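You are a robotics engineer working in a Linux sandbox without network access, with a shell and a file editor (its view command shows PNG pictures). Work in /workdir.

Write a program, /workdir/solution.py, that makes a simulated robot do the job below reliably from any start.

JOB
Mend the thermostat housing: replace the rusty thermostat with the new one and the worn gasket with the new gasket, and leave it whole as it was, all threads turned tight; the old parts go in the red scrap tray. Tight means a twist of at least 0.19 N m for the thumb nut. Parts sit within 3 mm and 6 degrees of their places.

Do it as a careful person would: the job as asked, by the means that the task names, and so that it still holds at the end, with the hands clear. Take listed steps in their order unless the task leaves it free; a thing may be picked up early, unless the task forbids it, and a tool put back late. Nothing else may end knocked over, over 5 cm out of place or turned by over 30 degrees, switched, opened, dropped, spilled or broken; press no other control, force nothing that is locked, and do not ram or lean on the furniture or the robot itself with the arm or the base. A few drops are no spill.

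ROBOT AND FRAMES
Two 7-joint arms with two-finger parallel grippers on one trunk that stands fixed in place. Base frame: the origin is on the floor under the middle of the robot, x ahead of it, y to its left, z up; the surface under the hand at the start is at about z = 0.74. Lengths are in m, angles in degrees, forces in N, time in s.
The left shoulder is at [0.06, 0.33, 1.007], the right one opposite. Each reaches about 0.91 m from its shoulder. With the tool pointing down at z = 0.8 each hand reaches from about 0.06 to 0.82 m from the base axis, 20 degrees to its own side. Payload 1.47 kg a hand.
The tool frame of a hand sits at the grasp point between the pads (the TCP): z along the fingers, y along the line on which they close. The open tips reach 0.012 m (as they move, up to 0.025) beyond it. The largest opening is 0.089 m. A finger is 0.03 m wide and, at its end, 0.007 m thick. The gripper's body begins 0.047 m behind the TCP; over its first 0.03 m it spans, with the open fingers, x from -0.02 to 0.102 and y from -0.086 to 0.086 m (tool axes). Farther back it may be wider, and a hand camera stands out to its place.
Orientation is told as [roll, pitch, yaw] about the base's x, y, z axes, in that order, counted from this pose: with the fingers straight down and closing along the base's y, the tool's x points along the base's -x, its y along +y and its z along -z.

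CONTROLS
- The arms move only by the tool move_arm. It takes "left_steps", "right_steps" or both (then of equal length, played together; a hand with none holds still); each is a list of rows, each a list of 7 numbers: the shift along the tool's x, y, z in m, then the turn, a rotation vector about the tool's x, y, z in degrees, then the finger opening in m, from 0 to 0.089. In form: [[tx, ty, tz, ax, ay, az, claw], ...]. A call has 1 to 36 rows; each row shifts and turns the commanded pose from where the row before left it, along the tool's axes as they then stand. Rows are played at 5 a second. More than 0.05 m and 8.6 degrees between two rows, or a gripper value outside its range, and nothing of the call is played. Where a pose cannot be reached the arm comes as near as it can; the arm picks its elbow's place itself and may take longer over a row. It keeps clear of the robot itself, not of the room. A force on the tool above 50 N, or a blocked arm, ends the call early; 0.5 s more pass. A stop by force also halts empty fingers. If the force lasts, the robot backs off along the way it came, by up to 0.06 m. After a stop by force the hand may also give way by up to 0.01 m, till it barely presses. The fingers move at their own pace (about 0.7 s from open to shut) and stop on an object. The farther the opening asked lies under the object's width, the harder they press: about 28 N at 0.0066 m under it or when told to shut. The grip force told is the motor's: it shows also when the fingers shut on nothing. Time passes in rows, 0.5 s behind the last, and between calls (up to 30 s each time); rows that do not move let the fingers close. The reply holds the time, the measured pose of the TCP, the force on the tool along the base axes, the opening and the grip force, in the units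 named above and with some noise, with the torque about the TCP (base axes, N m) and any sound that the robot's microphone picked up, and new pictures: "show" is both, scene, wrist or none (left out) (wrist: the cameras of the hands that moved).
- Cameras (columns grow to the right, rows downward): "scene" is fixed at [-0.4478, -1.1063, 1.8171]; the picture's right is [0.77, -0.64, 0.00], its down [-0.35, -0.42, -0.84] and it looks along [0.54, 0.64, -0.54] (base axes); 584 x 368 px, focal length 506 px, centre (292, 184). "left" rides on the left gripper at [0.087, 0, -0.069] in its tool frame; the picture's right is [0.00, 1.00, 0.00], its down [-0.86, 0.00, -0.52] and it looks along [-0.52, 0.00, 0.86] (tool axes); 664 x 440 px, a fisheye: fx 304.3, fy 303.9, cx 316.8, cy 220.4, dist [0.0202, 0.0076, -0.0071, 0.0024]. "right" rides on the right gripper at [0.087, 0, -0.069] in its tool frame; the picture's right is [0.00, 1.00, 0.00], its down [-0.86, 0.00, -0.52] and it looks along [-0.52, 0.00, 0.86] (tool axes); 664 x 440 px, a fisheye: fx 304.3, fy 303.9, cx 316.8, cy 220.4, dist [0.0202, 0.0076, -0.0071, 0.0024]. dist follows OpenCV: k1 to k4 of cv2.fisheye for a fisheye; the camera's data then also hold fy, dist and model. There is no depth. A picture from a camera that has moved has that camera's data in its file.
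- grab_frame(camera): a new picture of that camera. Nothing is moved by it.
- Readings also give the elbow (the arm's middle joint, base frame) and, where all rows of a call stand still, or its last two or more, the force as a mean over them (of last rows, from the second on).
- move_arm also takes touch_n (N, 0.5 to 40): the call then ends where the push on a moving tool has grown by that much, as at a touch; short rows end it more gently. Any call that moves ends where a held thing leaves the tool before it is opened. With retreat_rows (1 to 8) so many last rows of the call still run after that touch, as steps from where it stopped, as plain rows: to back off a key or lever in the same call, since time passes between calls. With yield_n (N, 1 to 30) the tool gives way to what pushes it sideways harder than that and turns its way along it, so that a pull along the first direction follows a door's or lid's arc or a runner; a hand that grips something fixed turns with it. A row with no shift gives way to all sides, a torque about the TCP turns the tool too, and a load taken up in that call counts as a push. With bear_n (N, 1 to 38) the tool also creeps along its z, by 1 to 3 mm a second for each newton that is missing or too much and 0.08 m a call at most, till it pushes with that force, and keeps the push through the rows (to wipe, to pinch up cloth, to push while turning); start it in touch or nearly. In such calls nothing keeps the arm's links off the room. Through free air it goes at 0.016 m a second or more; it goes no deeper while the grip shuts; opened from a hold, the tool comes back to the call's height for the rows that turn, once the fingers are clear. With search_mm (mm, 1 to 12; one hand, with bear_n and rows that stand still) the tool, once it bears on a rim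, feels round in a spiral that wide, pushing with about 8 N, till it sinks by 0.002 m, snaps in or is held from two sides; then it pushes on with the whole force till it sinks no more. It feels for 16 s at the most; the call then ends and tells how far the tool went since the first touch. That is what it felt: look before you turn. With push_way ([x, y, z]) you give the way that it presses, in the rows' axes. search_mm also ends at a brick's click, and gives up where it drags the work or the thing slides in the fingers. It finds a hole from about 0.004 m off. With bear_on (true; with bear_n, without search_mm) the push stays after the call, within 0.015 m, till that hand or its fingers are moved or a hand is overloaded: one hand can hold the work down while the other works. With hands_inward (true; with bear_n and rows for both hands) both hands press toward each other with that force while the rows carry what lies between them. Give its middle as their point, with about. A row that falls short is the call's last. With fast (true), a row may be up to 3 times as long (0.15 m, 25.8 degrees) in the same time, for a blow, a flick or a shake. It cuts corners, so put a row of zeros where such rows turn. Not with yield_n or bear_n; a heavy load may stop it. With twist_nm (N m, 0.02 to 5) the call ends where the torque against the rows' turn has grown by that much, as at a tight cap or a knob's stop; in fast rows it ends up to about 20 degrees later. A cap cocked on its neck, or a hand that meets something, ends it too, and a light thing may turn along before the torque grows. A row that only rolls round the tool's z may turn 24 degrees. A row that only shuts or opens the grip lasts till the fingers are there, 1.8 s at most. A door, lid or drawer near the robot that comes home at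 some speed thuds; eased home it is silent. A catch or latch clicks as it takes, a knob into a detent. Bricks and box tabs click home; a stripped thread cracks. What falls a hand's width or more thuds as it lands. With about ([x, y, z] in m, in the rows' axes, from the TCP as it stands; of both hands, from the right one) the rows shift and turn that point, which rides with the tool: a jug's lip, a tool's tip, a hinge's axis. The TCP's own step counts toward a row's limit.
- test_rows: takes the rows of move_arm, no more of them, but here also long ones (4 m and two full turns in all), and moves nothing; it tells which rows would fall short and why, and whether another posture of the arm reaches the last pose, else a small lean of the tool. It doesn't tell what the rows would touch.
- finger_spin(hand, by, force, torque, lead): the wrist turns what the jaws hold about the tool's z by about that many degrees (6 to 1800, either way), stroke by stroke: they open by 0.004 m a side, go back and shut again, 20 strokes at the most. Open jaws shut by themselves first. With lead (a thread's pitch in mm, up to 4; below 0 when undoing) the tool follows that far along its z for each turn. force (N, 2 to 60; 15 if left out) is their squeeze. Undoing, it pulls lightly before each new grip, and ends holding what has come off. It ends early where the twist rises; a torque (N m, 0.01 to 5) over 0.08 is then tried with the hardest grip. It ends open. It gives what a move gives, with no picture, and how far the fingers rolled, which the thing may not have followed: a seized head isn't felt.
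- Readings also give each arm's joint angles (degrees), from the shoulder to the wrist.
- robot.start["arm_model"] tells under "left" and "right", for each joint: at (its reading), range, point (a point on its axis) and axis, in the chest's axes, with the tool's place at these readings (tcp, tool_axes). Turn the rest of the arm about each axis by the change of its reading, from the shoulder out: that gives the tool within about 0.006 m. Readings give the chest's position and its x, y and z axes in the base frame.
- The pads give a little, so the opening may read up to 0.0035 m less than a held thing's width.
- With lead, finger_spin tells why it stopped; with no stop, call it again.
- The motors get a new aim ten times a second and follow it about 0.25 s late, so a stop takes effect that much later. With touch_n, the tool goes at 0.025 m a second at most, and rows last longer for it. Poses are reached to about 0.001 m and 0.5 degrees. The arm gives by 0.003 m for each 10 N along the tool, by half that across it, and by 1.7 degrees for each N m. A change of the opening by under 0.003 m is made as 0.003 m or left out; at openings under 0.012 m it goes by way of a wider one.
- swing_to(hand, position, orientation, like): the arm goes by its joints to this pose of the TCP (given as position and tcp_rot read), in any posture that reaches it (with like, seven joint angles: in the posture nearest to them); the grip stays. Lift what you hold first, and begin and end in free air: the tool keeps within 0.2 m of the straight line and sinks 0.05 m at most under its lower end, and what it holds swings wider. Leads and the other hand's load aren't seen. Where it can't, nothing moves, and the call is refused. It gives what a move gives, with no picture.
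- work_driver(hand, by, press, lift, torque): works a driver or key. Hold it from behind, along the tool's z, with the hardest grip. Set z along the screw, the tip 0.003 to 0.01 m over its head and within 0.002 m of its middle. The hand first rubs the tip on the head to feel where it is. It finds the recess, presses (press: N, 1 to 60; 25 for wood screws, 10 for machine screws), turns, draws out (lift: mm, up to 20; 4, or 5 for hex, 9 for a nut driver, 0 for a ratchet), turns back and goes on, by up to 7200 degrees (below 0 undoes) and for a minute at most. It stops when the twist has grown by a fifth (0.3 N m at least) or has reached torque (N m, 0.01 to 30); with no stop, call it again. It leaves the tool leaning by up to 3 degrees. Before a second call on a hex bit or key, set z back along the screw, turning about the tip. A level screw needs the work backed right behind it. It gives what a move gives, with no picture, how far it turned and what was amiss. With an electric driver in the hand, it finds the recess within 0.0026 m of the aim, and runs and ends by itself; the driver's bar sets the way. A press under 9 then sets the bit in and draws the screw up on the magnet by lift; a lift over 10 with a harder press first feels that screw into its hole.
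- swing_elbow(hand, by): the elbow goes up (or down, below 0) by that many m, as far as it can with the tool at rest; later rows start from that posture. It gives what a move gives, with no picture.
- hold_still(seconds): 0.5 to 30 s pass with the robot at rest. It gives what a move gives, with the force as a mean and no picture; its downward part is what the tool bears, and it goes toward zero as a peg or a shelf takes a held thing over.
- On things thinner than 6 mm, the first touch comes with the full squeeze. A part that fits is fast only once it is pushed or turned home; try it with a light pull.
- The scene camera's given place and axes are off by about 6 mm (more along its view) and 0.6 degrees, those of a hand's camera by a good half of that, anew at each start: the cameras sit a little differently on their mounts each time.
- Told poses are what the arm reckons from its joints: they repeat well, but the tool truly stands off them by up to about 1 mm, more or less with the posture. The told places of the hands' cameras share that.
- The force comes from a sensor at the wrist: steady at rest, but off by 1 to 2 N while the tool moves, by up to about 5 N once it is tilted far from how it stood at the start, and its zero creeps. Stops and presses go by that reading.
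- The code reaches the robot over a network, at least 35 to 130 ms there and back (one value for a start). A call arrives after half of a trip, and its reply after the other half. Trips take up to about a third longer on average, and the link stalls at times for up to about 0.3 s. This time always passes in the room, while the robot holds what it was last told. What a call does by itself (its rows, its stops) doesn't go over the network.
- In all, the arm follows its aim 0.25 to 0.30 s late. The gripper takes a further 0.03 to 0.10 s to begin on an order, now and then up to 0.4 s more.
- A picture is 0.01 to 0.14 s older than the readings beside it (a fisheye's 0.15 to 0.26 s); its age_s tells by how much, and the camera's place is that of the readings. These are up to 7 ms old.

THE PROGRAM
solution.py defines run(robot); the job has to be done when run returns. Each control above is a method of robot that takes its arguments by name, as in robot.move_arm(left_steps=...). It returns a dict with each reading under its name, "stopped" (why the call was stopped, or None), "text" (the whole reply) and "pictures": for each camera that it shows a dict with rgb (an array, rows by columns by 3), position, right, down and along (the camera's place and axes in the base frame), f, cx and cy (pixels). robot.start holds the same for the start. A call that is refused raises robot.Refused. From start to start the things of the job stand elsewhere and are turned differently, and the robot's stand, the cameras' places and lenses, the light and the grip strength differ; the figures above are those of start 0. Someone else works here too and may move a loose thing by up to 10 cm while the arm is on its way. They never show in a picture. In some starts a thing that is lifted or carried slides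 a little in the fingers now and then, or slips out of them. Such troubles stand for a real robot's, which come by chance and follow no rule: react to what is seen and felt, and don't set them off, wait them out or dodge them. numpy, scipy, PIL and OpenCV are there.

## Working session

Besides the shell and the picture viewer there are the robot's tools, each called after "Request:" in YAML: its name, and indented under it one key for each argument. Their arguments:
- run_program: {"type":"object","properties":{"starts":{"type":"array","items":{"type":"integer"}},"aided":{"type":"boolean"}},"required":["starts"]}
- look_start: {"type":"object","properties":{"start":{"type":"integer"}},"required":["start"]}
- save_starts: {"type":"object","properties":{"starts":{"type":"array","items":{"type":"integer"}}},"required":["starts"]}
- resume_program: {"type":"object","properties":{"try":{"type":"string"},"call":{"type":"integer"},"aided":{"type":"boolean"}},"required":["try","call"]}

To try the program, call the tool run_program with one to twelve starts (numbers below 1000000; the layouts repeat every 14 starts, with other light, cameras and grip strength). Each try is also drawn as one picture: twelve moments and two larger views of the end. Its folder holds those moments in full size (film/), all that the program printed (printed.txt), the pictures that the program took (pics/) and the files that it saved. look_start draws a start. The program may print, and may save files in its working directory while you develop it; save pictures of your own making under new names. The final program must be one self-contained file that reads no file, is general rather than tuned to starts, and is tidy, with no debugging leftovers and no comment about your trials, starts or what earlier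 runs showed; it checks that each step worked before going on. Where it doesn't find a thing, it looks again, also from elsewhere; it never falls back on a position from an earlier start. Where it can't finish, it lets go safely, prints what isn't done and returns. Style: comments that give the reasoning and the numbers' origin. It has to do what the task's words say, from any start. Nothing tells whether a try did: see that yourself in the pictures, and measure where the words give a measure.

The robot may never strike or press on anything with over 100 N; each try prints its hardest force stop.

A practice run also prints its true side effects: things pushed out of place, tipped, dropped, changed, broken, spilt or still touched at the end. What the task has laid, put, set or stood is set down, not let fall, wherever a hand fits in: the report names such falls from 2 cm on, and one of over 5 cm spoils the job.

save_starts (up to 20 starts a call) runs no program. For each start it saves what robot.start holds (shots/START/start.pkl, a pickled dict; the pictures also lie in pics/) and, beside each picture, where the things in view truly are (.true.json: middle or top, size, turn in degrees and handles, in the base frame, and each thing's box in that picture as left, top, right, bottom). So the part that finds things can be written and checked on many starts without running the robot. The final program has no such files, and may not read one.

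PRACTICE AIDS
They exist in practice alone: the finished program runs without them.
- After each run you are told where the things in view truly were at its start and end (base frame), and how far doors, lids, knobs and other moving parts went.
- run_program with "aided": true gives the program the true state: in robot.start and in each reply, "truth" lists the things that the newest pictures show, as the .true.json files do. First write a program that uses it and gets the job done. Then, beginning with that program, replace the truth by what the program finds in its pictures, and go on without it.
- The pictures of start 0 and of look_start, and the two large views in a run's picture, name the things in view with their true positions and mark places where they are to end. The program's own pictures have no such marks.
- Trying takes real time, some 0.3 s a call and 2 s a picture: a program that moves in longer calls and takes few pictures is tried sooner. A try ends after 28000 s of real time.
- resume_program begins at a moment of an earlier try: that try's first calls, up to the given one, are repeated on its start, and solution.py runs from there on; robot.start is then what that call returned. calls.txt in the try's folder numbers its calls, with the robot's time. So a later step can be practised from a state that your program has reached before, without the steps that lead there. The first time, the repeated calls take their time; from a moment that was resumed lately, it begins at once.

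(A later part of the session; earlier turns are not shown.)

```bash
cd /workdir/dev; cat src/40_bench.py src/45_moves.py
```

```text
# ---------------------------------------------------------------------------
# What is known of the bench
# ---------------------------------------------------------------------------

CELL = 0.01
CLUTTER = 0.033  # the other things that lie about are no higher than this
ASKEW = spread_of(5, 5, 12, 12)


def score(fit):
    return np.sqrt(fit.quality * fit.likeness)


class Bench:
    """Where the things of the job are, and where the bench top is bare."""

    def __init__(self):
        self.housing = Thing("housing", HOUSING, "black", 180, 8, spread_of(8, 0, 0, 5), 0.4)
        self.leaflet = Thing("leaflet", LEAFLET, "grey", 360, 8, spread_of(20, 0, 0, 5), 0.5)
        # It faces the robot from the back of the bench; the floor in front is as grey as it is.
        self.leaflet.rests, self.leaflet.beyond = [spun(yaw) for yaw in range(-60, 61, 8)], 0.5
        self.tray = Thing("scrap tray", TRAY, "red", 180, 8, spread_of(8, 0, 0, 5), 0.6, TRAY_WALLS)
        self.nuts, self.outlet = [Nut(1), Nut(-1)], Outlet()
        self.old_gasket, self.new_gasket = Gasket("worn gasket", "rust"), Gasket("new gasket", "blue")
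        self.old_thermostat = Thermostat("rusty thermostat", "rust", "rust")
        self.new_thermostat = Thermostat("new thermostat", "grey", "brass")
        self.parts = [*self.nuts, self.outlet, self.old_gasket, self.new_gasket, self.old_thermostat, self.new_thermostat]
        self.things = [self.housing, self.leaflet, self.tray, *self.parts]
        # A map of all that the arms reach: 1 is bare, 0 is taken, 0.5 has not been seen.
        xs, ys = np.meshgrid(np.arange(0.15, 1.05, CELL), np.arange(-0.9, 0.9, CELL), indexing="ij")
        self.cells = np.stack([xs, ys, np.full_like(xs, BENCH)], -1)
        self.bare = np.full(xs.shape, 0.5)

    def others(self, *but):
        return [(thing.body, thing.frame) for thing in self.things if thing.frame is not None and thing not in but]

    def cell_of(self, points):
        index = np.round((points - self.cells[0, 0])[..., :2] / CELL).astype(np.int32)
        return np.clip(index, 0, np.array(self.bare.shape, np.int32) - 1)

    def note(self, view):
        """Enter a picture in the map. Far off, low things hide too much behind them."""
        pixels = view.project(self.cells)
        sight = view.camera()[:3, 3] - self.cells
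        seen = (sample(view.clear, pixels) > 0.99) & (unit(sight)[..., 2] > 0.5)
        seen[seen] = ~hidden(self.cells[seen], view, self.others())
        self.bare[seen] = sample(view.colours["bench"], pixels)[seen]

    def clutter_under(self, points):
        """Of the points that are low enough to meet clutter, the share that is not over bare bench."""
        low = points[points[:, 2] < BENCH + CLUTTER]
        return 1 - self.bare[tuple(self.cell_of(low).T)].mean() if len(low) else 0

    def room_for(self, part):
        """For each cell, the gap that the part would have all round if it stood there."""
        free = (self.bare > 0.7).astype(np.uint8)
        for shape, frame in self.others(part):
            cv2.fillConvexPoly(free, cv2.convexHull(self.cell_of(carry_points(frame, shape.points))[:, ::-1].copy()), 0)
        radius = np.linalg.norm(part.shape.points[:, :2], axis=1).max()
        return (cv2.distanceTransform(free, cv2.DIST_L2, 5) - 1) * CELL - radius

    def spots(self, part, near):
        """Bare places for a part, the nearest first.

        A gap of 5 cm for the fingers is worth a detour, and so is keeping away from
        the front edge, over which a part that slips might roll."""
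        room = self.room_for(part)
        cost = (np.linalg.norm((self.cells - near)[..., :2], axis=-1) + 4 * np.maximum(0.05 - room, 0)
                + 2 * np.maximum(self.housing.middle()[0] - 0.18 - self.cells[..., 0], 0))
        cost[room < 0.012] = np.inf
        while np.isfinite(cost.min()):
            spot = self.cells[np.unravel_index(cost.argmin(), cost.shape)]
            cost[np.linalg.norm(self.cells - spot, axis=-1) < 0.03] = np.inf
            yield spot

    def best_fit(self, thing, frames, views, spread, about=None):
        covers = self.others(thing)
        fits = [refine(thing.shape, frame, views, spread, covers, about) for frame in frames]
        return max(fits, key=score, default=Fit(None, 0, 0))

    def guesses(self, thing, rests, view, middle, reach):
        xs, ys = (max(middle[0] - reach, thing.beyond), middle[0] + reach), (middle[1] - reach, middle[1] + reach)
        return scan(thing.shape, thing.colour, rests, view, xs, ys, self.others(thing))

    def fit_upright(self, thing, views, middle, reach):
        frames = [settle(thing.shape, frame, [view], thing.spread, self.others(thing)) for view in views
                  for frame in self.guesses(thing, thing.rests, view, middle, reach)]
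        return self.best_fit(thing, frames, views, thing.spread)

    def fit_askew(self, part, frames, views):
        for spread in (ASKEW, ASKEW / 2):
            frames = [settle(part.shape, frame, views, spread, self.others(part)) for frame in frames]
        return self.best_fit(part, frames, views, ASKEW / 2)

    def fit_lost(self, part, views, middle, reach):
        """A lost part may stand, or lie any way round; one lost over the housing may be on top of it.

        With more freedom any fit gets a little better, so a fallen pose has to be clearly so."""
        fits = [self.fit_upright(part, views, middle, reach)]
        frames = [frame for view in views for rests in (part.rests, part.fallen_rests())
                  for frame in self.guesses(part, rests, view, middle, reach)]
        seat = self.seat_of(part)
        if np.linalg.norm(middle[:2] - seat[:2, 3]) < 0.06:
            fits.append(self.best_fit(part, [seat], views, spread_of(0.5, 0.3, 0, 10)))
            frames += [shifted(seat, Z * height * MM) for height in (5, 10, 15, 20)]
        plain, askew = max(fits, key=score), self.fit_askew(part, frames, views)
        return askew if score(askew) > score(plain) + 0.05 else plain

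    def search(self, thing, views, middle=(0.6, 0), reach=0.7):
        """Look for a thing all over the pictures; True if it was found."""
        fit = self.fit_upright(thing, views, middle, reach)
        if score(fit) >= thing.bar:
            thing.frame = fit.frame
        return score(fit) >= thing.bar

    def track(self, thing, view, spread=None, about=None):
        """Find a thing again at or near its known pose; True if it is there.

        Most likely it is just where it should be. That reading is given up only for
        a clearly better one. It needs less proof than a search, the least inside the
        housing, where little of a part stands out against the bench."""
        spread = thing.spread if spread is None else spread
        near = self.best_fit(thing, [thing.frame], [view], spread * (0.4, 0.4, 0.4, 0.1, 0.1, 0.4), about)
        rough = settle(thing.shape, thing.frame, [view], spread, self.others(thing), about)
        far = self.best_fit(thing, [thing.frame, rough], [view], spread, about)
        fit = near if score(near) > score(far) - 0.04 else far
        bar = thing.bar * (0.6 if fit is near and thing in self.parts and self.seated(thing) else 0.8)
        if score(fit) >= bar:
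            thing.frame = fit.frame
        return score(fit) >= bar

    def confirm(self, thing, view, spread=None):
        """Check a loose thing in a fresh picture. Someone may have moved it by up to 10 cm."""
        if not (self.track(thing, view, spread) or self.search(thing, [view], thing.middle(), 0.14)):
            thing.lose()
            raise Mishap(f"the {thing.name} is not where it was")

    def assemble(self, frame):
        """Note the housing as it is at first, with the old parts in it."""
        self.housing.frame = frame
        for part in (*self.nuts, self.outlet, self.old_gasket, self.old_thermostat):
            part.frame = self.seat_of(part)

    def seat_of(self, part):
        return self.housing.frame @ part.seat

    def seated(self, part):
        """In its place, to a little less than the job's 3 mm and 6 degrees."""
        if part.frame is None:
            return False
        middle = pose(part.shape.middle)
        misses = [apart(part.frame @ middle, seat @ middle) for seat in part.alike(self.seat_of(part))]
        return any(shift < 2 * MM and (angle < 4 or isinstance(part, Nut)) for shift, angle in misses)

    def laid_aside(self, part):
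        return not fallen(part.frame) and part.underside(part.frame) < BENCH + 0.02

    def on_stud(self, part):
        miss = (part.frame - self.seat_of(part))[:3, 3]
        return isinstance(part, Nut) and np.linalg.norm(miss[:2]) < 4 * MM and abs(miss[2]) < 12 * MM

    def in_tray(self, part):
        points = carry_points(inverse(self.tray.frame) @ part.frame, part.shape.points)
        return np.all(np.abs(points[:, :2]) < (0.112, 0.077)) and points[:, 2].min() < 0.012


# ---------------------------------------------------------------------------
# Getting about: which hand, which grip, which way
# ---------------------------------------------------------------------------

HOVER = 0.055  # the hand looks from this far off; a carried part then clears the clutter
OVERHEAD = 1.08  # at this height of the TCP the hand clears the leaflet, the tallest thing

Way = namedtuple("Way", "hand grip source goal")


def rise(part, frame):
    """How far a part goes straight up from a pose: off the housing, till it is 2 cm over the 86 mm studs."""
    height = part.underside(frame) - BENCH
    return HOVER if height < 0.02 else max(0.106 - height, 0.02)


class Mover:
    """Moves one hand at a time, while the other waits at its side."""

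    def __init__(self, robot):
        self.robot, self.bench = robot, Bench()
        readings = dict(robot.start)
        self.hands = [Hand(robot, name, readings) for name in ("left", "right")]
        self.hand = self.hands[0]

    def gap_at(self, tool, opening, floor, part=None, held=None):
        """The least gap of the gripper, and of a part that it holds, to the known things and to a level floor."""
        bodies = [(gripper(opening), tool)] + ([] if held is None else [(part.shape, tool @ held)])
        others = self.bench.others(part)
        return min(min(clearance(shape, frame, others), carry_points(frame, shape.points)[:, 2].min() - floor)
                   for shape, frame in bodies)

    def strain(self, hand, tools, before):
        """How awkward a short path is for an arm that comes from the joint angles `before`.

        It is inf if the path is out of reach or needs the wrist rewound on the way."""
        postures = [hand.arm.posture(tool) for tool in tools]
        if any(joints is None for joints in postures) or np.ptp(postures, axis=0).max() > 40:
            return np.inf
        joints = np.array(postures)
        return (max(np.abs(joints[:, 6]).max() - 145, 0) / 15 + max(60 - joints[:, 3].min(), 0) / 10
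                + np.abs(joints[0] - before).max() / 200)

    def effort(self, hand, grip, part, frame, before):
        """The cost of taking or leaving a part at a pose; inf if that cannot be done."""
        if (frame @ grip.rolled)[2, 2] > -0.5:  # leaning over 60 degrees, the wrist would meet the bench
            return np.inf
        tool = grip.poses(part, frame)[0]
        body = carry_points(tool, BODY.wire)
        if body[:, 2].min() < BENCH + 8 * MM or self.bench.clutter_under(body) > 0.1:
            return np.inf
        cost = self.strain(hand, [tool, lifted(tool, HOVER), shifted(tool, Z * rise(part, frame))], before)
        if cost == np.inf or self.gap_at(tool, grip.opening, BENCH, part) < MM:
            return np.inf
        tips = carry_points(tool, np.vstack(finger_boxes(grip.opening)[::4]))
        return cost + 3 * self.bench.clutter_under(tips) + 5 * abs(tool[2, 1])  # best with the pads level

    def easiest(self, hand, grip, part, frames, source=None):
        before = hand.read("joint angles") if source is None else hand.arm.posture(grip.poses(part, source)[0])
        costs = [self.effort(hand, grip, part, frame, before) for frame in frames]
        return frames[np.argmin(costs)] if min(costs, default=np.inf) < np.inf else None

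    def plan(self, part, frame, places, square):
        """A hand and a grip that take a part from frame to the first of places that they can.

        Each place is a list of poses that serve equally well."""
        hands = sorted(self.hands, key=lambda hand: hand is not self.hand)
        starts = [(hand, grip, self.easiest(hand, grip, part, part.alike(frame)))
                  for grip in part.grips_at(frame, square) for hand in hands]
        starts = [start for start in starts if start[2] is not None]
        for goals in places if starts else []:
            for hand, grip, source in starts:
                goal = self.easiest(hand, grip, part, goals, source)
                if goal is not None:
                    return Way(hand, grip, source, goal)
        return None

    def raised(self, tool, height):
        """A pose at that height over tool, drawn in toward the shoulder as far as the reach asks."""
        inward = unit((self.hand.arm.shoulder - tool[:3, 3]) * (1, 1, 0))
        poses = [shifted(tool, Z * max(height - tool[2, 3], 0) + inward * by) for by in np.arange(0, 0.2, 0.02)]
        return next((above for above in poses if self.hand.arm.posture(above) is not None), tool)

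    def headroom(self, tool):
        """The gap that the hand, with what it holds, would have to everything at this pose."""
        hand = self.hand
        if hand.part:
            return self.gap_at(tool, hand.grip.opening, BENCH + CLUTTER, hand.part, hand.held)
        return self.gap_at(tool, hand.opening, BENCH + CLUTTER)

    def passable(self, postures):
        """Whether swings through these postures keep 1 cm from all things, or nearly as much as the two ends do."""
        def gap(joints):
            return self.headroom(self.hand.arm.chain(joints)[0])

        least = max(min(0.012, gap(postures[0]), gap(postures[-1])) - 2 * MM, 2 * MM)
        return all(gap(a + (b - a) * share) > least for a, b in zip(postures, postures[1:])
                   for share in np.linspace(0, 1, int(np.abs(b - a).max() / 2.5) + 3)[1:])

    def get_clear(self):
        """Rise straight up until the hand is free to swing."""
        hand = self.hand
        lift = next((by for by in np.arange(0, 0.12, 0.005) if self.headroom(shifted(hand.aim, Z * by)) > 8 * MM), 0)
        if lift and hand.feel(Z * lift, 5 * MM, 15):
            raise Mishap("the hand is caught on something")

    def travel(self, goal):
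        """Swing to a pose by the lowest clear route: what slips then has not far to fall."""
        hand = self.hand
        self.get_clear()
        routes = [[goal]]
        for height in np.arange(min(hand.aim[2, 3], goal[2, 3]) + 0.03, OVERHEAD + 0.06, 0.03):
            first, last = self.raised(hand.aim, height), self.raised(goal, height)
            routes += [[last, goal], [first, goal], [first, last, goal]]
        for route in routes:
            postures = [hand.arm.posture(tool) for tool in route]
            if all(joints is not None for joints in postures) and self.passable([hand.read("joint angles")] + postures):
                for tool, joints in zip(route, postures):
                    hand.swing(tool, joints)
                return
        raise Mishap("there is no clear way for the hand")

    def park(self):
        side = self.hand.arm.side
        self.travel(tool_down((0.30, 0.46 * side, OVERHEAD), 90 * side))

    def use(self, hand):
        if hand is not self.hand:
            self.park()
            self.hand = hand

    def look(self):
        view = self.hand.look()
        self.bench.note(view)
        return view

    def viewpoint(self, hand, point, distance, sides):
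        """A pose with the fingers pointing at a point, leaning outward no more than the reach asks.

        sides are the yaws to choose from; at 0 the camera is toward the shoulder."""
        out = unit((point - hand.arm.shoulder) * (1, 1, 0))
        heading = np.degrees(np.arctan2(out[1], out[0]))
        for lean in (0, 12, 24, 36, 48):
            for side in sides:
                axes = turn(np.cross(out, Z) * lean) @ turn(Z * (heading + side)) @ DOWN
                tool = backed(pose(point, axes), distance)
                if hand.arm.posture(tool) is not None and self.gap_at(tool, WIDE, BENCH + CLUTTER) > 0.015:
                    return tool
        return None

    def look_round(self, point, distance):
        """Pictures of a point from two opposite sides, from farther off if there is no room."""
        self.hand.set_opening(WIDE)
        views = []
        for side in (1, -1):
            tools = (self.viewpoint(self.hand, point, distance + more, side * np.array([90, 60, 120, 30]))
                     for more in (0, 0.05, 0.1))
            tool = next((tool for tool in tools if tool is not None), None)
            if tool is not None:
                self.travel(tool)
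                views.append(self.look())
        return views
```

```bash
cd /workdir/dev; cat src/50_job.py src/90_run.py
```

```text
# ---------------------------------------------------------------------------
# Handling parts
# ---------------------------------------------------------------------------

PITCH = 1.25 * MM  # of the M8 studs
# Where a part that missed is tried next, in mm from where it was seen to belong.
OFFSETS = [(0, 0), (0, 0), *ring(1.1, corners=4)]


class Mechanic(Mover):
    def study_housing(self):
        """Fix the housing's pose and this hand's camera together, from two opposite sides."""
        hand, bench = self.hand, self.bench
        views = self.look_round(bench.housing.frame[:3, 3] + Z * 0.06, 0.16)
        covers, spread = bench.others(bench.housing), spread_of(4, 0.5, 0.1, 1)
        rough = settle(HOUSING, bench.housing.frame, views, spread, covers)
        fit = refine(HOUSING, rough, views, spread, covers,
                     finger_views=[View(view.picture, view.mount, view.tool, None) for view in views])
        if score(fit) < 0.8 * bench.housing.bar:
            raise Mishap("the housing does not look as it should from near by")
        self.place_housing(fit.frame)
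        hand.housing = fit.frame
        return views

    def place_housing(self, frame):
        """A better pose for the housing carries the parts in it along."""
        bench = self.bench
        for part in bench.parts:
            if bench.seated(part):
                part.frame = frame @ inverse(bench.housing.frame) @ part.frame
        bench.housing.frame = frame

    def take_over(self, hand):
        self.use(hand)
        if hand.housing is None:
            self.study_housing()
        self.place_housing(hand.housing)

    def find(self, thing):
        """Look for a thing where it was last, then from ever farther off; what is found gets a closer look."""
        bench = self.bench
        grid = [np.array([x, y, BENCH]) for x in (0.42, 0.66) for y in (-0.5, -0.25, 0, 0.25, 0.5)]
        first = grid[2] if thing.last is None else np.array([*thing.last[:2], BENCH])
        for point in [first] + sorted(grid, key=lambda point: np.linalg.norm(point - first)):
            self.use(min(self.hands, key=lambda hand: np.linalg.norm(point - hand.arm.shoulder) - 0.1 * (hand is self.hand)))
            if thing in bench.parts:
                fit = bench.fit_lost(thing, self.look_round(point, 0.22), point, 0.22)
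                if score(fit) > 0.7 * thing.bar:
                    middle = carry_points(fit.frame, thing.shape.middle)
                    fit = bench.fit_lost(thing, self.look_round(middle, 0.08 + thing.shape.radius), middle, 0.04)
            else:
                fit = bench.fit_upright(thing, self.look_round(point, OVERHEAD - BENCH), point, 0.4)
            if score(fit) >= 0.85 * thing.bar:
                thing.frame = fit.frame
                return
        raise Trouble(f"the {thing.name} is nowhere to be seen")

    def take_hold(self, part, way):
        """Shut the fingers on a part; gives its pose in the hand."""
        self.take_over(way.hand)
        hand, bench, grip = self.hand, self.bench, way.grip
        part.frame = way.source
        hand.set_opening(grip.opening)
        self.travel(lifted(grip.poses(part, way.source)[0], HOVER))
        bench.confirm(part, self.look())
        shift, angle = apart(part.frame, way.source)
        if shift > 0.015 or angle > 15:
            raise Mishap("it has been moved")
        tool, held = grip.poses(part, part.frame)
        hand.home_in(lifted(tool, HOVER))
        hand.grip, down = grip, (tool - lifted(tool, 1))[:3, 3]
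        touched = hand.feel(down * (HOVER - 0.01), 5 * MM, 5) or hand.feel(down * 0.01, 2 * MM, 3)
        if touched and apart(hand.tool(), tool)[0] > 3 * MM:
            part.lose()
            raise Mishap("something is in the way of the fingers")
        hand.set_opening(max(grip.width - 0.01, SHUT))  # this far under its width, a part gets a firm squeeze
        if not hand.gripping():
            part.lose()
            raise Mishap("the fingers missed it")
        return held

    def pick(self, part, way):
        held, hand = self.take_hold(part, way), way.hand
        if self.bench.on_stud(part):
            self.unscrew(part)
        hand.part, hand.held = part, held
        part.frame = hand.tool() @ hand.held
        if hand.feel(Z * rise(part, part.frame), 4 * MM, 15):
            raise Mishap("it is caught on something")

    def see_hold(self, view):
        """See how the part sits in the fingers now, if that can be made out.

        It can slide and swing in the plane of the pads."""
        hand = self.hand
        pads = hand.tool() @ pose(Z * 0.017)
        spread = np.array([2 * MM, 0.5 * MM, 2 * MM, 1, 4, 0 if isinstance(hand.part, Nut) else 1]) + 1e-9
        seen = self.bench.track(hand.part, view, spread, pads) or self.bench.track(hand.part, view, 4 * spread, pads)
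        hand.held = inverse(hand.tool()) @ hand.part.frame
        return seen

    def check_hold(self, view):
        if not self.see_hold(view):
            raise Mishap("it sits badly in the fingers")

    def tool_for(self, frame, height):
        return shifted(frame, Z * height) @ inverse(self.hand.held)

    def let_go(self):
        hand = self.hand
        opening, hand.part, hand.grip = hand.grip.opening, None, None
        hand.set_opening(opening)
        hand.feel((lifted(hand.aim, HOVER) - hand.aim)[:3, 3], 5 * MM, 8)

    def set_down(self, part, goal, base=None):
        """Stand the held part at goal, on the bench or in a base that may have been moved meanwhile."""
        hand, bench = self.hand, self.bench
        for _ in range(3):
            self.travel(self.tool_for(goal, HOVER))
            view = self.look()
            seen = self.see_hold(view)
            if not base:
                break
            before = base.frame
            bench.confirm(base, view)
            base.frame = min(base.alike(base.frame), key=lambda frame: apart(frame, before)[1])
            goal = base.frame @ inverse(before) @ goal
            if apart(base.frame, before)[0] < 0.01:
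                break
        hand.go(self.tool_for(goal, HOVER))
        if not hand.feel(-Z * (HOVER - 0.008), 5 * MM, 5):
            hand.feel(-Z * 0.014, 1.5 * MM, 2.5)
        if seen and part.frame[2, 3] - goal[2, 3] > 6 * MM:
            hand.feel(Z * 0.04, 5 * MM, 15)
            bench.bare[tuple(bench.cell_of(goal[:3, 3]))] = 0
            raise Mishap("something lies where it was to go")
        self.let_go()
        part.frame = pose((*part.frame[:2, 3], goal[2, 3]), goal[:3, :3])
        if fallen(goal):
            part.lose()  # it may roll or tip over
        else:
            bench.confirm(part, self.look())

    def line_up(self, part, goal, offset):
        """Hold the part just over its way in, judging part and housing by the same picture."""
        hand, bench = self.hand, self.bench
        seat = inverse(bench.housing.frame) @ goal
        view = self.look()
        self.check_hold(view)
        housing = bench.best_fit(bench.housing, [hand.housing], [view], spread_of(0.3, 0.1, 0, 0.1)).frame
        goal = shifted(housing @ seat, np.array([*offset, 0]) * MM)
        hand.home_in(self.tool_for(goal, part.mouth + 4 * MM))
        return goal

    def approach(self, part, goal):
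        """Bring the held part over the studs, then straight down to just over its way in.

        It gives the seat as this arm reckons it, turned like goal."""
        goal = min(part.alike(self.bench.seat_of(part)), key=lambda seat: apart(seat, goal)[1])
        self.travel(self.tool_for(goal, rise(part, goal)))
        self.check_hold(self.look())
        self.hand.go(self.tool_for(goal, rise(part, goal)))
        self.hand.feel((self.tool_for(goal, part.mouth + 5 * MM) - self.hand.aim)[:3, 3], 4 * MM, 4)
        return goal

    def insert(self, part, goal):
        hand = self.hand
        goal = self.approach(part, goal)
        for tries, offset in enumerate(OFFSETS):
            self.line_up(part, goal, offset)
            hand.feel(-Z * (part.mouth + 8 * MM), 1.2 * MM, 3)
            # A part that hangs askew touches early though it is in. After two misses
            # it is let go even so, and the picture tells.
            if part.frame[2, 3] - goal[2, 3] < (1.8 if tries < 2 else 4) * MM:
                self.let_go()
                part.frame = goal
                self.bench.confirm(part, self.look(), spread_of(2, 0.3, 0, 2))
                return
            hand.go(shifted(hand.aim, Z * (goal[2, 3] + part.mouth + 5 * MM - part.frame[2, 3])))
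        raise Mishap("it does not go in")

    # -- the thumb nuts --

    def over_stud(self, nut):
        """The pose for turning a nut, with the gripper's body high enough to pass over the spout.

        Upright, the finger links would all but brush the spout's end, so the hand leans 2 degrees away."""
        head = carry_points(self.bench.seat_of(nut), Z * 27 * MM)
        to_spout = unit((carry_points(self.bench.housing.frame, X * 0.035) - head) * (1, 1, 0))
        axes = self.hand.aim[:3, :3]
        return backed(pose(head, turn(swing_between(axes[:, 2], 0.035 * to_spout - Z)) @ axes), 22 * MM)

    def regrip(self, nut, way, opening):
        """Open, wind the wrist back for a whole stroke and take the nut again; gives the force at rest."""
        hand = self.hand
        hand.set_opening(hand.grip.opening)
        lift = 5 * MM
        hand.play(hand.rows_to(backed(self.over_stud(nut), lift)) + roll_rows(-way * hand.roll_room(-way))
                  + [(0, 0, lift, 0, 0, 0), STILL, STILL])
        unloaded = hand.read("mean force")[2]
        hand.set_opening(opening)
        if not hand.gripping():
            nut.lose()
            raise Mishap("it is not on its stud")
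        return unloaded

    def holds_on(self, rows, unloaded):
        """Play rows, then pull by 3 mm. A thread answers with 4 to 10 N, a free nut with its weight."""
        hand = self.hand
        hand.play(rows + [(0, 0, -3 * MM, 0, 0, 0), STILL, STILL, STILL])
        return unloaded - hand.read("mean force")[2] > 2

    def unscrew(self, nut):
        hand = self.hand
        # The thread is some 7 turns long, and a stroke nearly one.
        for strokes in range(14):
            unloaded = self.regrip(nut, -1, hand.grip.width - 0.01 if strokes else SHUT)
            if not self.holds_on(roll_rows(-hand.roll_room(-1), PITCH), unloaded):
                return
            hand.play([(0, 0, 3 * MM, 0, 0, 0)])
        raise Trouble(f"the {nut.name} does not come off")

    def screw_on(self, nut, goal):
        hand = self.hand
        # It arrives with the wrist wound back, so that the first stroke is a long one.
        goal = min(nut.alike(goal), key=lambda frame: abs(hand.arm.roll_room(
            hand.arm.posture(self.tool_for(frame, rise(nut, frame))), -1) - 15))
        goal = self.approach(nut, goal)
        for offset in OFFSETS:
            aim = self.line_up(nut, goal, offset)
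            hand.play([STILL, STILL])
            unloaded = hand.read("mean force")[2]
            hand.feel(-Z * 10 * MM, MM, 3)
            tool = shifted(hand.aim, -Z * 1.5 * MM)
            # The turn is about the stud, even if the nut sits a little askew in the fingers.
            step = inverse(tool) @ nudged(tool, np.array([0, 0, -PITCH * 8 / 360, 0, 0, -8]), pose(aim[:3, 3]))
            rows = hand.rows_to(tool) + [(*step[:3, 3], *turn_vector(step[:3, :3]))] * 29
            if self.holds_on(rows + [(0, 0, -1.5 * MM, 0, 0, 0)], unloaded):
                hand.play([(0, 0, 3 * MM, 0, 0, 0)])
                hand.part = None
                return self.run_down(nut)
            hand.go(shifted(hand.aim, Z * 4 * MM))
            hand.play(roll_rows(-232))
            hand.go(self.tool_for(goal, nut.mouth + 5 * MM))
        raise Mishap("its thread does not catch")

    def run_down(self, nut):
        """Spin a nut down with a light grip. Where it stops, a hard grip shows if that is its seat."""
        hand = self.hand
        for strokes in range(1, 15):
            self.regrip(nut, 1, hand.grip.width - 3 * MM)
            if hand.play(roll_rows(hand.roll_room(1), PITCH), twist_nm=0.16) and self.tighten(nut):
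                # The 8 mm of thread take 6 to 7 strokes.
                if strokes < 5:
                    raise Mishap("it binds before it is down")
                nut.frame = self.bench.seat_of(nut)
                return self.let_go()
        raise Mishap("it does not come down")

    def tighten(self, nut):
        """Turn a nut on slowly with the hardest grip; True once the twist is over the job's 0.19 N m.

        It aims at 0.3 N m. Weak pads slip over the knurl before that; a second turn,
        from a fresh grip, then has to prove 0.21 N m."""
        for twist in (0.3, 0.21):
            self.regrip(nut, 1, SHUT)
            if self.hand.play([(0, 0, 0, 0, 0, 4)] * 16, twist_nm=twist):
                return True
        return False


# ---------------------------------------------------------------------------
# The job
# ---------------------------------------------------------------------------

class Job(Mechanic):
    def persist(self, name, attempt):
        """Make attempts until one tells that all is done."""
        for _ in range(14):
            try:
                if attempt():
                    return
            except Mishap as mishap:
                print(f"{name}: {mishap}; trying again")
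                self.free_hand()
        raise Trouble(f"all tries with the {name} failed")

    def free_hand(self):
        """After a mishap: set down what is held, or else draw the open fingers back."""
        hand = self.hand
        for _ in range(3):
            part = hand.part
            if part:
                goals = (self.easiest(hand, hand.grip, part, frames)
                         for frames in self.bench_places(part, part.attitude(), part.middle()))
                goal = next((goal for goal in goals if goal is not None), None)
                with suppress(Mishap):
                    if goal is not None:
                        self.set_down(part, goal)
        if hand.part:
            # With no good place in reach, it goes down on whatever is under it.
            with suppress(Mishap):
                hand.feel(Z * (BENCH - hand.part.underside(hand.part.frame)), 4 * MM, 4)
                hand.part.lose()
        if hand.grip:
            self.let_go()

    def survey(self):
        """Find the things of the job, the big ones first, as they hide or mimic the small ones."""
        bench, views = self.bench, []
        for hand in self.hands:
            align_camera(hand.view(None))
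            views.append(hand.view(WIDE))
        for thing in (bench.leaflet, bench.housing):
            bench.search(thing, views)
        if bench.housing.frame is not None:
            bench.assemble(bench.housing.frame)
        for thing in (bench.tray, bench.new_gasket, bench.new_thermostat):
            bench.search(thing, views)
        for view in views:
            bench.note(view)
        self.hand = self.hands[1]
        self.persist("housing", self.inspect_housing)

    def inspect_housing(self):
        bench = self.bench
        self.use(self.hands[0])
        for thing in (bench.leaflet, bench.housing):
            if thing.frame is None:
                self.find(thing)
        bench.assemble(bench.housing.frame)
        try:
            views = self.study_housing()
        except Mishap:
            bench.housing.lose()
            raise
        # The housing is the same both ways round; the outlet has to go back with its spout as it is.
        seats = [frame @ bench.outlet.seat for frame in bench.housing.alike(bench.housing.frame)]
        seat = bench.best_fit(bench.outlet, seats, views, spread_of(1, 0, 0, 0.5)).frame
        self.hand.housing = min(bench.housing.alike(bench.housing.frame), key=lambda frame: apart(frame, seat)[1])
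        bench.assemble(self.hand.housing)
        return True

    def bench_places(self, part, attitude=np.eye(4), near=None, most=60):
        """Bare places, by default in front of the housing, where both hands reach best; each nut on its side."""
        if near is None:
            housing = self.bench.housing.middle()
            near = housing - X * 0.14 + 2.3 * (self.bench.seat_of(part)[:3, 3] - housing)
        return ([spun(yaw, spot) @ attitude for yaw in range(0, 360, 15)]
                for spot in islice(self.bench.spots(part, near), most))

    def bring(self, part, places, put, done, square=False):
        """Take a part to one of places() and put it there, until done(part).

        Where no hand can do it in one go, the part is set down on the way and taken anew."""
        def attempt():
            for thing in (part, self.bench.tray):
                if thing.frame is None:
                    self.find(thing)
            if done(part):
                return True
            if square and fallen(part.frame):
                return self.stand_up(part)
            way = self.plan(part, part.frame, places(), square)
            stop = way or self.plan(part, part.frame, (
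                [frame for frame in frames if self.plan(part, frame, places(), square)]
                for frames in self.bench_places(part, part.attitude())), False)
            if not stop:
                raise Trouble(f"the {part.name} is out of reach")
            self.pick(part, stop)
            return put(part, way.goal) if way else self.set_down(part, stop.goal)

        self.persist(part.name, attempt)

    def stand_up(self, part):
        """The hand can turn a fallen part by some 90 degrees at a time."""
        def places():
            return (frames for tilt in part.stages if tilt < tilt_of(part.frame) - 20
                    for frames in self.bench_places(part, part.resting(tilt, part.hinge_side(part.frame)), most=5))

        self.bring(part, places, self.set_down, lambda part: not fallen(part.frame))

    def lay_aside(self, part):
        self.bring(part, partial(self.bench_places, part), self.set_down, self.bench.laid_aside, square=True)

    def scrap(self, part):
        bench = self.bench

        def places():
            # The gasket goes to one end of the tray, which leaves the other to the thermostat.
            xs, ys, stride = ((-28, 28), (-7, 0, 7), 90) if isinstance(part, Gasket) else ((-70, 70), (-30, 0, 30), 30)
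            frames = [bench.tray.frame @ spun(yaw, np.array([x, y, 4]) * MM) @ part.attitude()
                      for x in xs for y in ys for yaw in range(0, 360, stride)]
            return [[frame for frame in frames if clearance(part.shape, frame, bench.others(part)) > 5 * MM]]

        self.bring(part, places, partial(self.set_down, base=bench.tray), bench.in_tray)

    def install(self, part):
        bench = self.bench
        self.bring(part, lambda: [part.alike(bench.seat_of(part))],
                   self.screw_on if isinstance(part, Nut) else self.insert, bench.seated, square=True)

    def check_nut(self, nut):
        """Try a nut again: the gasket settles under the second one."""
        def attempt():
            self.install(nut)
            way = self.plan(nut, nut.frame, [nut.alike(nut.frame)], True)
            if not way:
                raise Trouble(f"the {nut.name} is out of reach")
            self.take_hold(nut, way)
            tight = self.tighten(nut)
            self.let_go()
            return tight

        self.persist(nut.name, attempt)

    def steps(self):
        bench = self.bench
        return ([("find the things of the job", self.survey)]
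                + [(words.format(part.name), partial(action, part)) for words, action, parts in (
                    ("take off the {}", self.lay_aside, (*bench.nuts, bench.outlet)),
                    ("scrap the {}", self.scrap, (bench.old_gasket, bench.old_thermostat)),
                    ("fit the {}", self.install, (bench.new_thermostat, bench.new_gasket, bench.outlet, *bench.nuts)),
                    ("make sure that the {} is tight", self.check_nut, bench.nuts)) for part in parts])

    def mend(self):
        steps = self.steps()
        try:
            while steps:
                steps[0][1]()
                steps.pop(0)
            print("The housing is mended.")
        except Trouble as trouble:
            print(f"Stopped, because {trouble}. Not done: {'; '.join(words for words, _ in steps)}.")
        with suppress(Trouble):
            self.free_hand()
            self.park()


def run(robot):
    Job(robot).mend()
```

```bash
cd /workdir/dev; cat devtail.py lg.sh fake.py t30.py mkres.py dv.py; ls ../; ls ../tries 2>/dev/null | tail -30
```

```text
# ===== development only =====
import pickle,time,traceback
np.set_printoptions(suppress=True,precision=2,linewidth=220)
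_LOG=[None]
def log(*a):
    if _LOG[0] is None: _LOG[0]=open('log.txt','w',buffering=1)
    print(*a,file=_LOG[0])
class Spy:
    def __init__(s,robot):
        s.r=robot; s.start=robot.start; s.Refused=robot.Refused; s.rd=dict(robot.start); s.n=0; s.T={}; s.truth=robot.start.get('truth') or []; s.job=None
    def __getattr__(s,name):
        f=getattr(s.r,name)
        def g(**kw):
            try: rep=f(**kw)
            except s.Refused as e: log('REFUSED',name,e); raise
            s.n+=1; s.rd.update(rep)
            if rep.get('truth') is not None: s.truth=rep['truth']
            h=kw.get('hand') or ('left' if 'left_steps' in kw else 'right' if 'right_steps' in kw else s.job.hand.name)
            rows=np.array(kw.get(h+'_steps',np.zeros((0,7))))
            o=' '.join(f'{k}={v}' for k,v in kw.items() if not k.endswith('steps') and k not in('hand','position','orientation','like'))
            d='%dr d%s a%s' %(len(rows),(rows[:,:3].sum(0)*1e3).round(1),rows[:,3:6].sum(0).round(1)) if len(rows) else name
            log('  %3d %6.1f %s %s %s -> %s rot%s w%.1f F%s%s T%.2f J7 %.0f %s'%(s.n,rep['t'],h[0],d,o,(np.array(rep[h+'_position'])*1e3).round(1),np.array(rep[h+'_tcp_rot']),rep[h+'_width']*1e3,np.array(rep[h+'_force']),
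                ' m%.1f'%rep[h+'_mean force'][2] if h+'_mean force' in rep else '',rep[h+'_torque'][2],rep[h+'_joint angles'][6],('STOP '+rep['stopped'][:90]) if rep['stopped'] else ''))
            for l in rep['text'].split('\n'):
                if any(w in l.lower() for w in('sound','heard','thud','click','crack','short','could not')): log('      TEXT',l[:200])
            for c,pic in (rep.get('pictures') or {}).items():
                if c!='scene' and kw.get('show'):
                    hd=s.job.hand
                    pickle.dump({'pic':pic,'truth':rep.get('truth'),'rd':{k:v for k,v in s.rd.items() if k not in('pictures','arm_model','truth')},'mount':(hd.mount.place,hd.mount.change),
                                 'frames':{t.name:t.frame for t in s.job.bench.things},'held':(hd.part.name,hd.held) if hd.part else None},open(f'{s.n:03d}{c[0]}.pkl','wb'))
            return rep
        return g
def describe(thing,frame):
    if frame is None: return 'None'
    c=carry_points(frame,thing.shape.middle); N={'housing':'worn gasket','leaflet':'thermostat leaflet','scrap tray':'red scrap tray'}.get(thing.name,'thumb nut' if 'nut' in thing.name else thing.name)
    ts=[t for t in SPY.truth if t['name']==N and 'centre' in t]; t=min(ts,key=lambda t:np.linalg.norm(c-t['centre']),default=None)
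    return '%s yaw %.1f tilt %.1f'%((c*1e3).round(1),np.degrees(np.arctan2(frame[1,0],frame[0,0])),angle_between(frame[:3,2],Z))+(' | truth-est %s yaw %.0f tilt %.0f'%(((t['centre']-c)*1e3).round(1),t['yaw']+90,t['tilt']) if t else '')
def trace(cls,name,after=None):
    f=getattr(cls,name)
    def g(self,*a,**k):
        if not after: log(name.upper(),*[x.name for x in a if isinstance(x,Thing)],*[(x.hand.name,next((i for i,g in enumerate(a[0].grips) if g is x.grip),'waist'),'tool tilt %.0f'%angle_between((x.source@x.grip.rolled)[:3,2],-Z),'goal',(x.goal[:3,3]*1e3).round(),'tilt %.0f'%tilt_of(x.goal)) for x in a if isinstance(x,Way)])
        try: r=f(self,*a,**k)
        except Trouble as e:
            if not hasattr(e,'told'): e.told=1; log('!!!',type(e).__name__,name,e)
            raise
        if after: after(self,r,*a,**k)
        return r
    setattr(cls,name,g)
trace(Bench,'best_fit',lambda s,r,thing,*a,**k:log('      fit %s q%.2f l%.2f s%.2f'%(thing.name,r.quality,r.likeness,score(r)),describe(thing,r.frame)))
trace(Mechanic,'study_housing',lambda s,r:log('      study',s.hand.name,s.hand.mount.change*[1e3,1e3,1e3,1,1,1],describe(s.bench.housing,s.hand.housing)))
trace(Mechanic,'see_hold',lambda s,r,v:log('      held',(s.hand.held[:3,3]*1e3).round(1),turn_vector(s.hand.held[:3,:3]@s.hand.grip.flat[:3,:3]).round(1),'nominal',(inverse(s.hand.grip.flat)[:3,3]*1e3).round(1)))
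for _n in('pick','set_down','insert','screw_on','unscrew','run_down','tighten','find','check_nut','free_hand','line_up','park','stand_up'): trace(Job,_n)
_Job=Job
def Job(robot):
    job=_Job(robot); robot.job=job; return job
_run=run
def run(robot):
    global SPY
    SPY=Spy(robot); t0=time.time()
    try: _run(SPY)
    except Exception: print(traceback.format_exc()[-1500:]); log(traceback.format_exc())
    log('END real %.0f cpu %.0f'%(time.time()-t0,time.process_time()))
#!/bin/bash
# summary of a log: only headings, fits and stops
grep -E "^[A-Z!]|fit |held|study|TEXT|STOP" /workdir/runs/$1/log.txt | sed -E 's/ rot\[[^]]*\]//; s/ a\[[^]]*\]//; s/STOP stopped in row ([0-9]+) \((left|right) hand\)?/STOP r\1/; s/ +/ /g; s/\[ /[/g; s/truth-est/T/' | cut -c1-${2:-150}
from dv import *
import lib,traceback
class Fake:
    Refused=ValueError
    def __init__(s,i): s.start=pickle.load(open(f'/workdir/shots/{i}/start.pkl','rb'))
LOG=[]
def setread(h,tool,q=None):
    if q is None:
        q=h.arm.posture(tool)
        if q is None: LOG.append('   !! no posture %s'%tool[:3,3].round(3)); q=h.read('joint angles')
    h.readings[h.name+'_position']=tool[:3,3].copy(); h.readings[h.name+'_tcp_rot']=Rotation.from_matrix(tool[:3,:3]@DOWN).as_euler('xyz',degrees=True); h.readings[h.name+'_joint angles']=q
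    h.readings[h.name+'_mean force']=np.zeros(3); h.readings[h.name+'_torque']=np.array([0,0,.3]); h.readings[h.name+'_width']=h.opening
def call(h,control,**o):
    if control=='swing_to':
        setread(h,pose(o['position'],rot(o['orientation'])),np.array(o['like'])); LOG.append('   swing %s %s J7 %.0f J4 %.0f'%(h.name,np.round(o['position'],3),o['like'][6],o['like'][3]))
    else: setread(h,h.aim)
    if h.part: h.part.frame=h.tool()@h.held
    if o.get('twist_nm')==0.2: h.n=getattr(h,'n',0)+1; return h.n%7==0
    return 'twist_nm' in o
def patch():
    Hand.call=call; Hand.gripping=lambda h:True; Hand.look=lambda h:None
    Mover.look=lambda s:None; Bench.track=lambda *a,**k:True
    Bench.best_fit=lambda s,t,f,*a,**k:Fit(f[0],1,1)
    def study(s):
        for side in(1,-1):
            t=s.viewpoint(s.hand,s.bench.housing.frame[:3,3]+Z*.06,.16,side*np.array([90,60,120,30]))
            if t is None: LOG.append('   !! no viewpoint')
            else: s.hand.opening=WIDE; s.travel(t)
        s.hand.housing=s.bench.housing.frame
    Mechanic.study_housing=study
    def holds(s,rows,u): s.hand.play(rows); return s.hand.part is not None
    Mechanic.holds_on=holds
def surveyed(i):
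    f=f'/tmp/sv{i}.pkl'; job=Job(Fake(i))
    try: fr,job.bench.bare=pickle.load(open(f,'rb'))
    except FileNotFoundError:
        job.use=lambda h:None; job.study_housing=lambda:[job.hands[0].view(WIDE)]; job.survey(); del job.use,job.study_housing; job.bench.assemble(min(job.bench.housing.alike(job.bench.housing.frame),key=lambda f:apart(f,np.eye(4))[1])); fr=[t.frame for t in job.bench.things]; pickle.dump((fr,job.bench.bare),open(f,'wb'))
    for t,x in zip(job.bench.things,fr): t.frame=x
    return job
if __name__=='__main__':
    jobs={int(i):surveyed(int(i)) for i in sys.argv[2:]}; patch()
    op=Mechanic.pick
    def pick(s,part,way):
        LOG.append(' %s: %s grip %d from %s to %s'%(part.name,way.hand.name,next((i for i,g in enumerate(part.grips) if g is way.grip),-1),way.source[:3,3].round(3),way.goal[:3,3].round(3))); return op(s,part,way)
    Mechanic.pick=pick
    for i,job in jobs.items():
        LOG.clear(); t0=time.time()
        def sv(): job.hand=job.hands[1]; job.take_over(job.hands[0])
        job.survey=sv
        try:
            for w,a in job.steps(): a()
            job.park(); r='ok'
        except Exception as e: r=repr(e) if isinstance(e,Trouble) else traceback.format_exc()
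        print('start',i,r,'%.1fs'%(time.time()-t0),'swings',sum('swing' in l for l in LOG))
        for l in LOG:
            if sys.argv[1]=='2' or '!!' in l or (sys.argv[1]=='1' and 'swing' not in l): print(l)
from fake import *
which=sys.argv[1]; jobs={int(i):surveyed(int(i)) for i in sys.argv[2:]}; patch()
rng=np.random.default_rng(1)
for i,job in jobs.items():
    b=job.bench; part={'g':b.new_gasket,'t':b.new_thermostat}[which]; f0=part.frame.copy(); out=''
    for p in (*b.nuts,b.outlet,b.old_gasket,b.old_thermostat): p.frame=None
    if which=='g': f0=pose((*f0[:2,3],BENCH),turn(Z*np.degrees(np.arctan2(f0[1,0],f0[0,0]))))
    b.bare[:]=1
    far=unit((f0[:3,3]-min((h.arm.shoulder for h in job.hands),key=lambda s:np.linalg.norm(s-f0[:3,3])))*(1,1,0))
    for d in (0,0.05,0.1):
        for dy in (0,30,60,90,120,150):
            part.frame=shifted(f0,far*d)@spun(dy)
            if clearance(part.shape,part.frame,b.others(part))<0.005: out+='x'; continue
            ok=any(job.easiest(h,g,part,part.alike(part.frame)) is not None for g in part.grips for h in job.hands); out+='.' if ok else 'F'
        out+=' '
    print(i,f0[:2,3].round(2),'dist %.2f'%min(np.linalg.norm((h.arm.shoulder-f0[:3,3])[:2]) for h in job.hands),out)
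"""mkres.py RUN_startN CALL script.py : solution.py = library + tracer + the job's state at that call + script(job)"""
import os,subprocess
subprocess.run('/workdir/dev/build.sh',cwd='/workdir/dev',shell=True)
from dv import *
import base64,zlib
run,call,script=sys.argv[1],int(sys.argv[2]),sys.argv[3]
st=int(run.split('start')[1]); chain=[(run,call)]
while os.path.exists(f'/workdir/runs/{chain[0][0]}/parent'): 
    p=open(f'/workdir/runs/{chain[0][0]}/parent').read().split(); chain.insert(0,(p[0],int(p[1])))
s=pickle.load(open(f'/workdir/shots/{st}/start.pkl','rb'))
b=Bench(); mounts={}; housing={'left':None,'right':None}; vs=calibrated_start(st)
for v in vs: mounts[v.h]=v.mount.change
views=[lj(n) for r,c in chain for n in names(r+'/[0-9]*') if int(n.split('/')[1][:-1])<=c]
for t in b.things: t.frame=views[0].frames.get(t.name)
for v in vs: b.note(v)
for v in views:
    for t in b.things: t.frame=v.frames.get(t.name)
    b.note(v); mounts[v.h]=v.mount.change; housing[v.h]=v.frames['housing']
nxt=[n for n in names(run+'/[0-9]*') if int(n.split('/')[1][:-1])>call]
frames=lj(nxt[0]).frames if nxt and len(sys.argv)>4 else v.frames
start={k:x for k,x in s.items() if k not in('pictures','text','truth')}; start['pictures']={h:{'position':list(s['pictures'][h]['position'])} for h in('left','right')}
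state=dict(start=start,mounts=mounts,housing=housing,frames=frames,bare=(b.bare*255).astype(np.uint8),hand=v.h,call=call)
blob=base64.b64encode(zlib.compress(pickle.dumps(state))).decode()
tail='''
import base64,zlib
STATE=pickle.loads(zlib.decompress(base64.b64decode(%r)))
def _run(robot):
    now=robot.start; robot.start=STATE['start']; robot.n=STATE['call']; job=Job(robot); b=job.bench; b.bare=STATE['bare']/255
    for t in b.things: t.frame=STATE['frames'].get(t.name)
    for h in job.hands:
        h.readings.update(now); h.mount.change=STATE['mounts'][h.name]; h.housing=STATE['housing'][h.name]; h.aim=h.tool(); h.opening=round(float(h.read('width')),3)
        if h.name==STATE['hand']: job.hand=h
    open('parent','w').write(%r)
    script(job,b)
'''%(blob,f'{run} {call}')
open('/workdir/solution.py','w').write(open('/workdir/dev/lib.py').read()+open('/workdir/dev/devtail.py').read()+tail+open(script).read())
import pickle,json,glob,sys,time
from lib import *
import lib
from PIL import Image
np.set_printoptions(suppress=True,precision=3,linewidth=170)
R0=np.diag([-1.,1.,-1.])
def rot(rpy): return Rotation.from_euler('xyz',rpy,degrees=True).as_matrix()@R0
def mkview(pic,rd,mounts,h=None):
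    if h is None: h=min(('left','right'),key=lambda h:np.linalg.norm(np.array(rd[h+'_position'])-pic['position']))
    tool=pose(rd[h+'_position'],rot(rd[h+'_tcp_rot']))
    if h not in mounts: mounts[h]=Mount(pic,tool); mounts[h].place=np.array([0.087,0,-0.069])
    v=View(pic,mounts[h],tool,rd[h+'_width']); v.h=h; v.rd=rd
    return v
def lv(f,mounts=None):
    d=pickle.load(open('/workdir/runs/'+f+'.pkl','rb')); v=mkview(d['pic'],d['rd'],{} if mounts is None else mounts); v.truth=d.get('truth') or d['rd'].get('truth') or json.load(open('/workdir/shots/0/pics/000_scene.true.json'))['things']; v.name=f; return v
def startviews(i,mounts=None):
    s=pickle.load(open(f'/workdir/shots/{i}/start.pkl','rb')); mounts={} if mounts is None else mounts; out=[]
    for h in('left','right'):
        v=mkview(s['pictures'][h],s,mounts,h); v.truth=json.load(open(f'/workdir/shots/{i}/pics/000_{h}.true.json'))['things']; v.name=f'{i}{h}'; out.append(v)
    return out
def tru(v,name): return [t for t in v.truth if t['name']==name and 'centre' in t]
def overlay(v,items,zoom=3,half=110,centre=None,gain=1.3):
    if centre is None: centre=v.project(carry_points(items[0][1],items[0][0].middle))
    M=np.array([[zoom,0,zoom*(half-centre[0])],[0,zoom,zoom*(half-centre[1])]],float); n=int(2*half*zoom)
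    im=cv2.warpAffine(np.clip(v.picture['rgb']*float(gain),0,255).astype(np.uint8),M,(n,n),flags=cv2.INTER_CUBIC)
    for k,(sh,fr) in enumerate(items):
        eye=v.camera()[:3,3]; e=sh.seen_from(carry_points(inverse(fr),eye)); P=carry_points(fr,e.point); ok=np.ones(len(P),bool)
        for s2,f2 in items:
            if f2 is not fr: ok&=~s2.hides(carry_points(inverse(f2),P),carry_points(inverse(f2),eye))
        uv=v.project(P[ok]); c=sample(v.clear,uv)>0.5 if len(uv) else []
        for (x,y),r,cl in zip(uv@M[:,:2].T+M[:,2],e.rim[ok],c):
            if abs(x)<5000 and abs(y)<5000: cv2.circle(im,(int(x*16),int(y*16)),14,((255,255,0) if r else (255,0,255)) if cl else (255,0,0),-1,cv2.LINE_AA,4)
    cv2.putText(im,getattr(v,'name',''),(5,15),0,0.5,(255,255,255),1)
    return im
def sheet(ims,cols,f='/tmp/a.png'):
    h=max(i.shape[0] for i in ims);w=max(i.shape[1] for i in ims); rows=(len(ims)+cols-1)//cols
    M=np.zeros((rows*h,cols*w,3),np.uint8)
    for k,im in enumerate(ims): M[k//cols*h:k//cols*h+im.shape[0],k%cols*w:k%cols*w+im.shape[1]]=im if im.ndim==3 else im[...,None]
    Image.fromarray(M).save(f)
def hpose(v):
    t=tru(v,'worn gasket')[0]['centre']; return pose([t[0],t[1],BENCH])
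def up(fr,z,y=0): return fr@pose([0,y*MM,z*MM])
def closed(H): return [(gasket_shape('rust'),up(H,64)),(OUTLET,up(H,68)),(NUT,up(H,78,54)),(NUT,up(H,78,-54))]

def cal(st):
    MC=pickle.load(open('/workdir/dev/mounts.pkl','rb')); out={}
    for h in('left','right'):
        m=Mount.__new__(Mount); m.place=np.array([0.087,0,-0.069]); m.change=MC[st][h].copy(); out[h]=m
    return out
def lc(f): return lv(f,cal(int(f.split('/')[0].split('start')[1])))
def names(pat): return [f[14:-4] for f in sorted(glob.glob('/workdir/runs/'+pat+'.pkl'))]
def alltruth(i):
    T={}
    for c in('scene','left','right'):
        for t in json.load(open(f'/workdir/shots/{i}/pics/000_{c}.true.json'))['things']:
            if 'centre' in t or 'top' in t: T[t['name']]=t
    for n in names(f'01[23]_start{i%14}/*'):
        for t in pickle.load(open('/workdir/runs/'+n+'.pkl','rb'))['truth'] or []:
            if 'centre' in t or 'top' in t: T.setdefault(t['name'],t)
    return T
def calibrated_start(i):
    out=[]
    for v in startviews(i):
        align_camera(View(v.picture,v.mount,v.tool,None)); u=View(v.picture,v.mount,v.tool,0.089); u.name=v.name; u.truth=v.truth; u.h=v.h; out.append(u)
    return out
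def lj(f):
    """a picture of a job run, with its calibrated mount and the frames known then"""
    d=pickle.load(open('/workdir/runs/'+f+'.pkl','rb')); h='left' if f[-1]=='l' else 'right'
    m=Mount.__new__(Mount); m.place,m.change=d['mount']; v=mkview(d['pic'],d['rd'],{h:m},h); v.truth=d['truth']; v.name=f; v.frames=d['frames']; v.held=d['held']; return v
def benchof(v):
    b=Bench()
    for t in b.things: t.frame=v.frames.get(t.name)
    b.by={t.name:t for t in b.things}; return b
dev
pics
runs
shots
solution.py
start0
```

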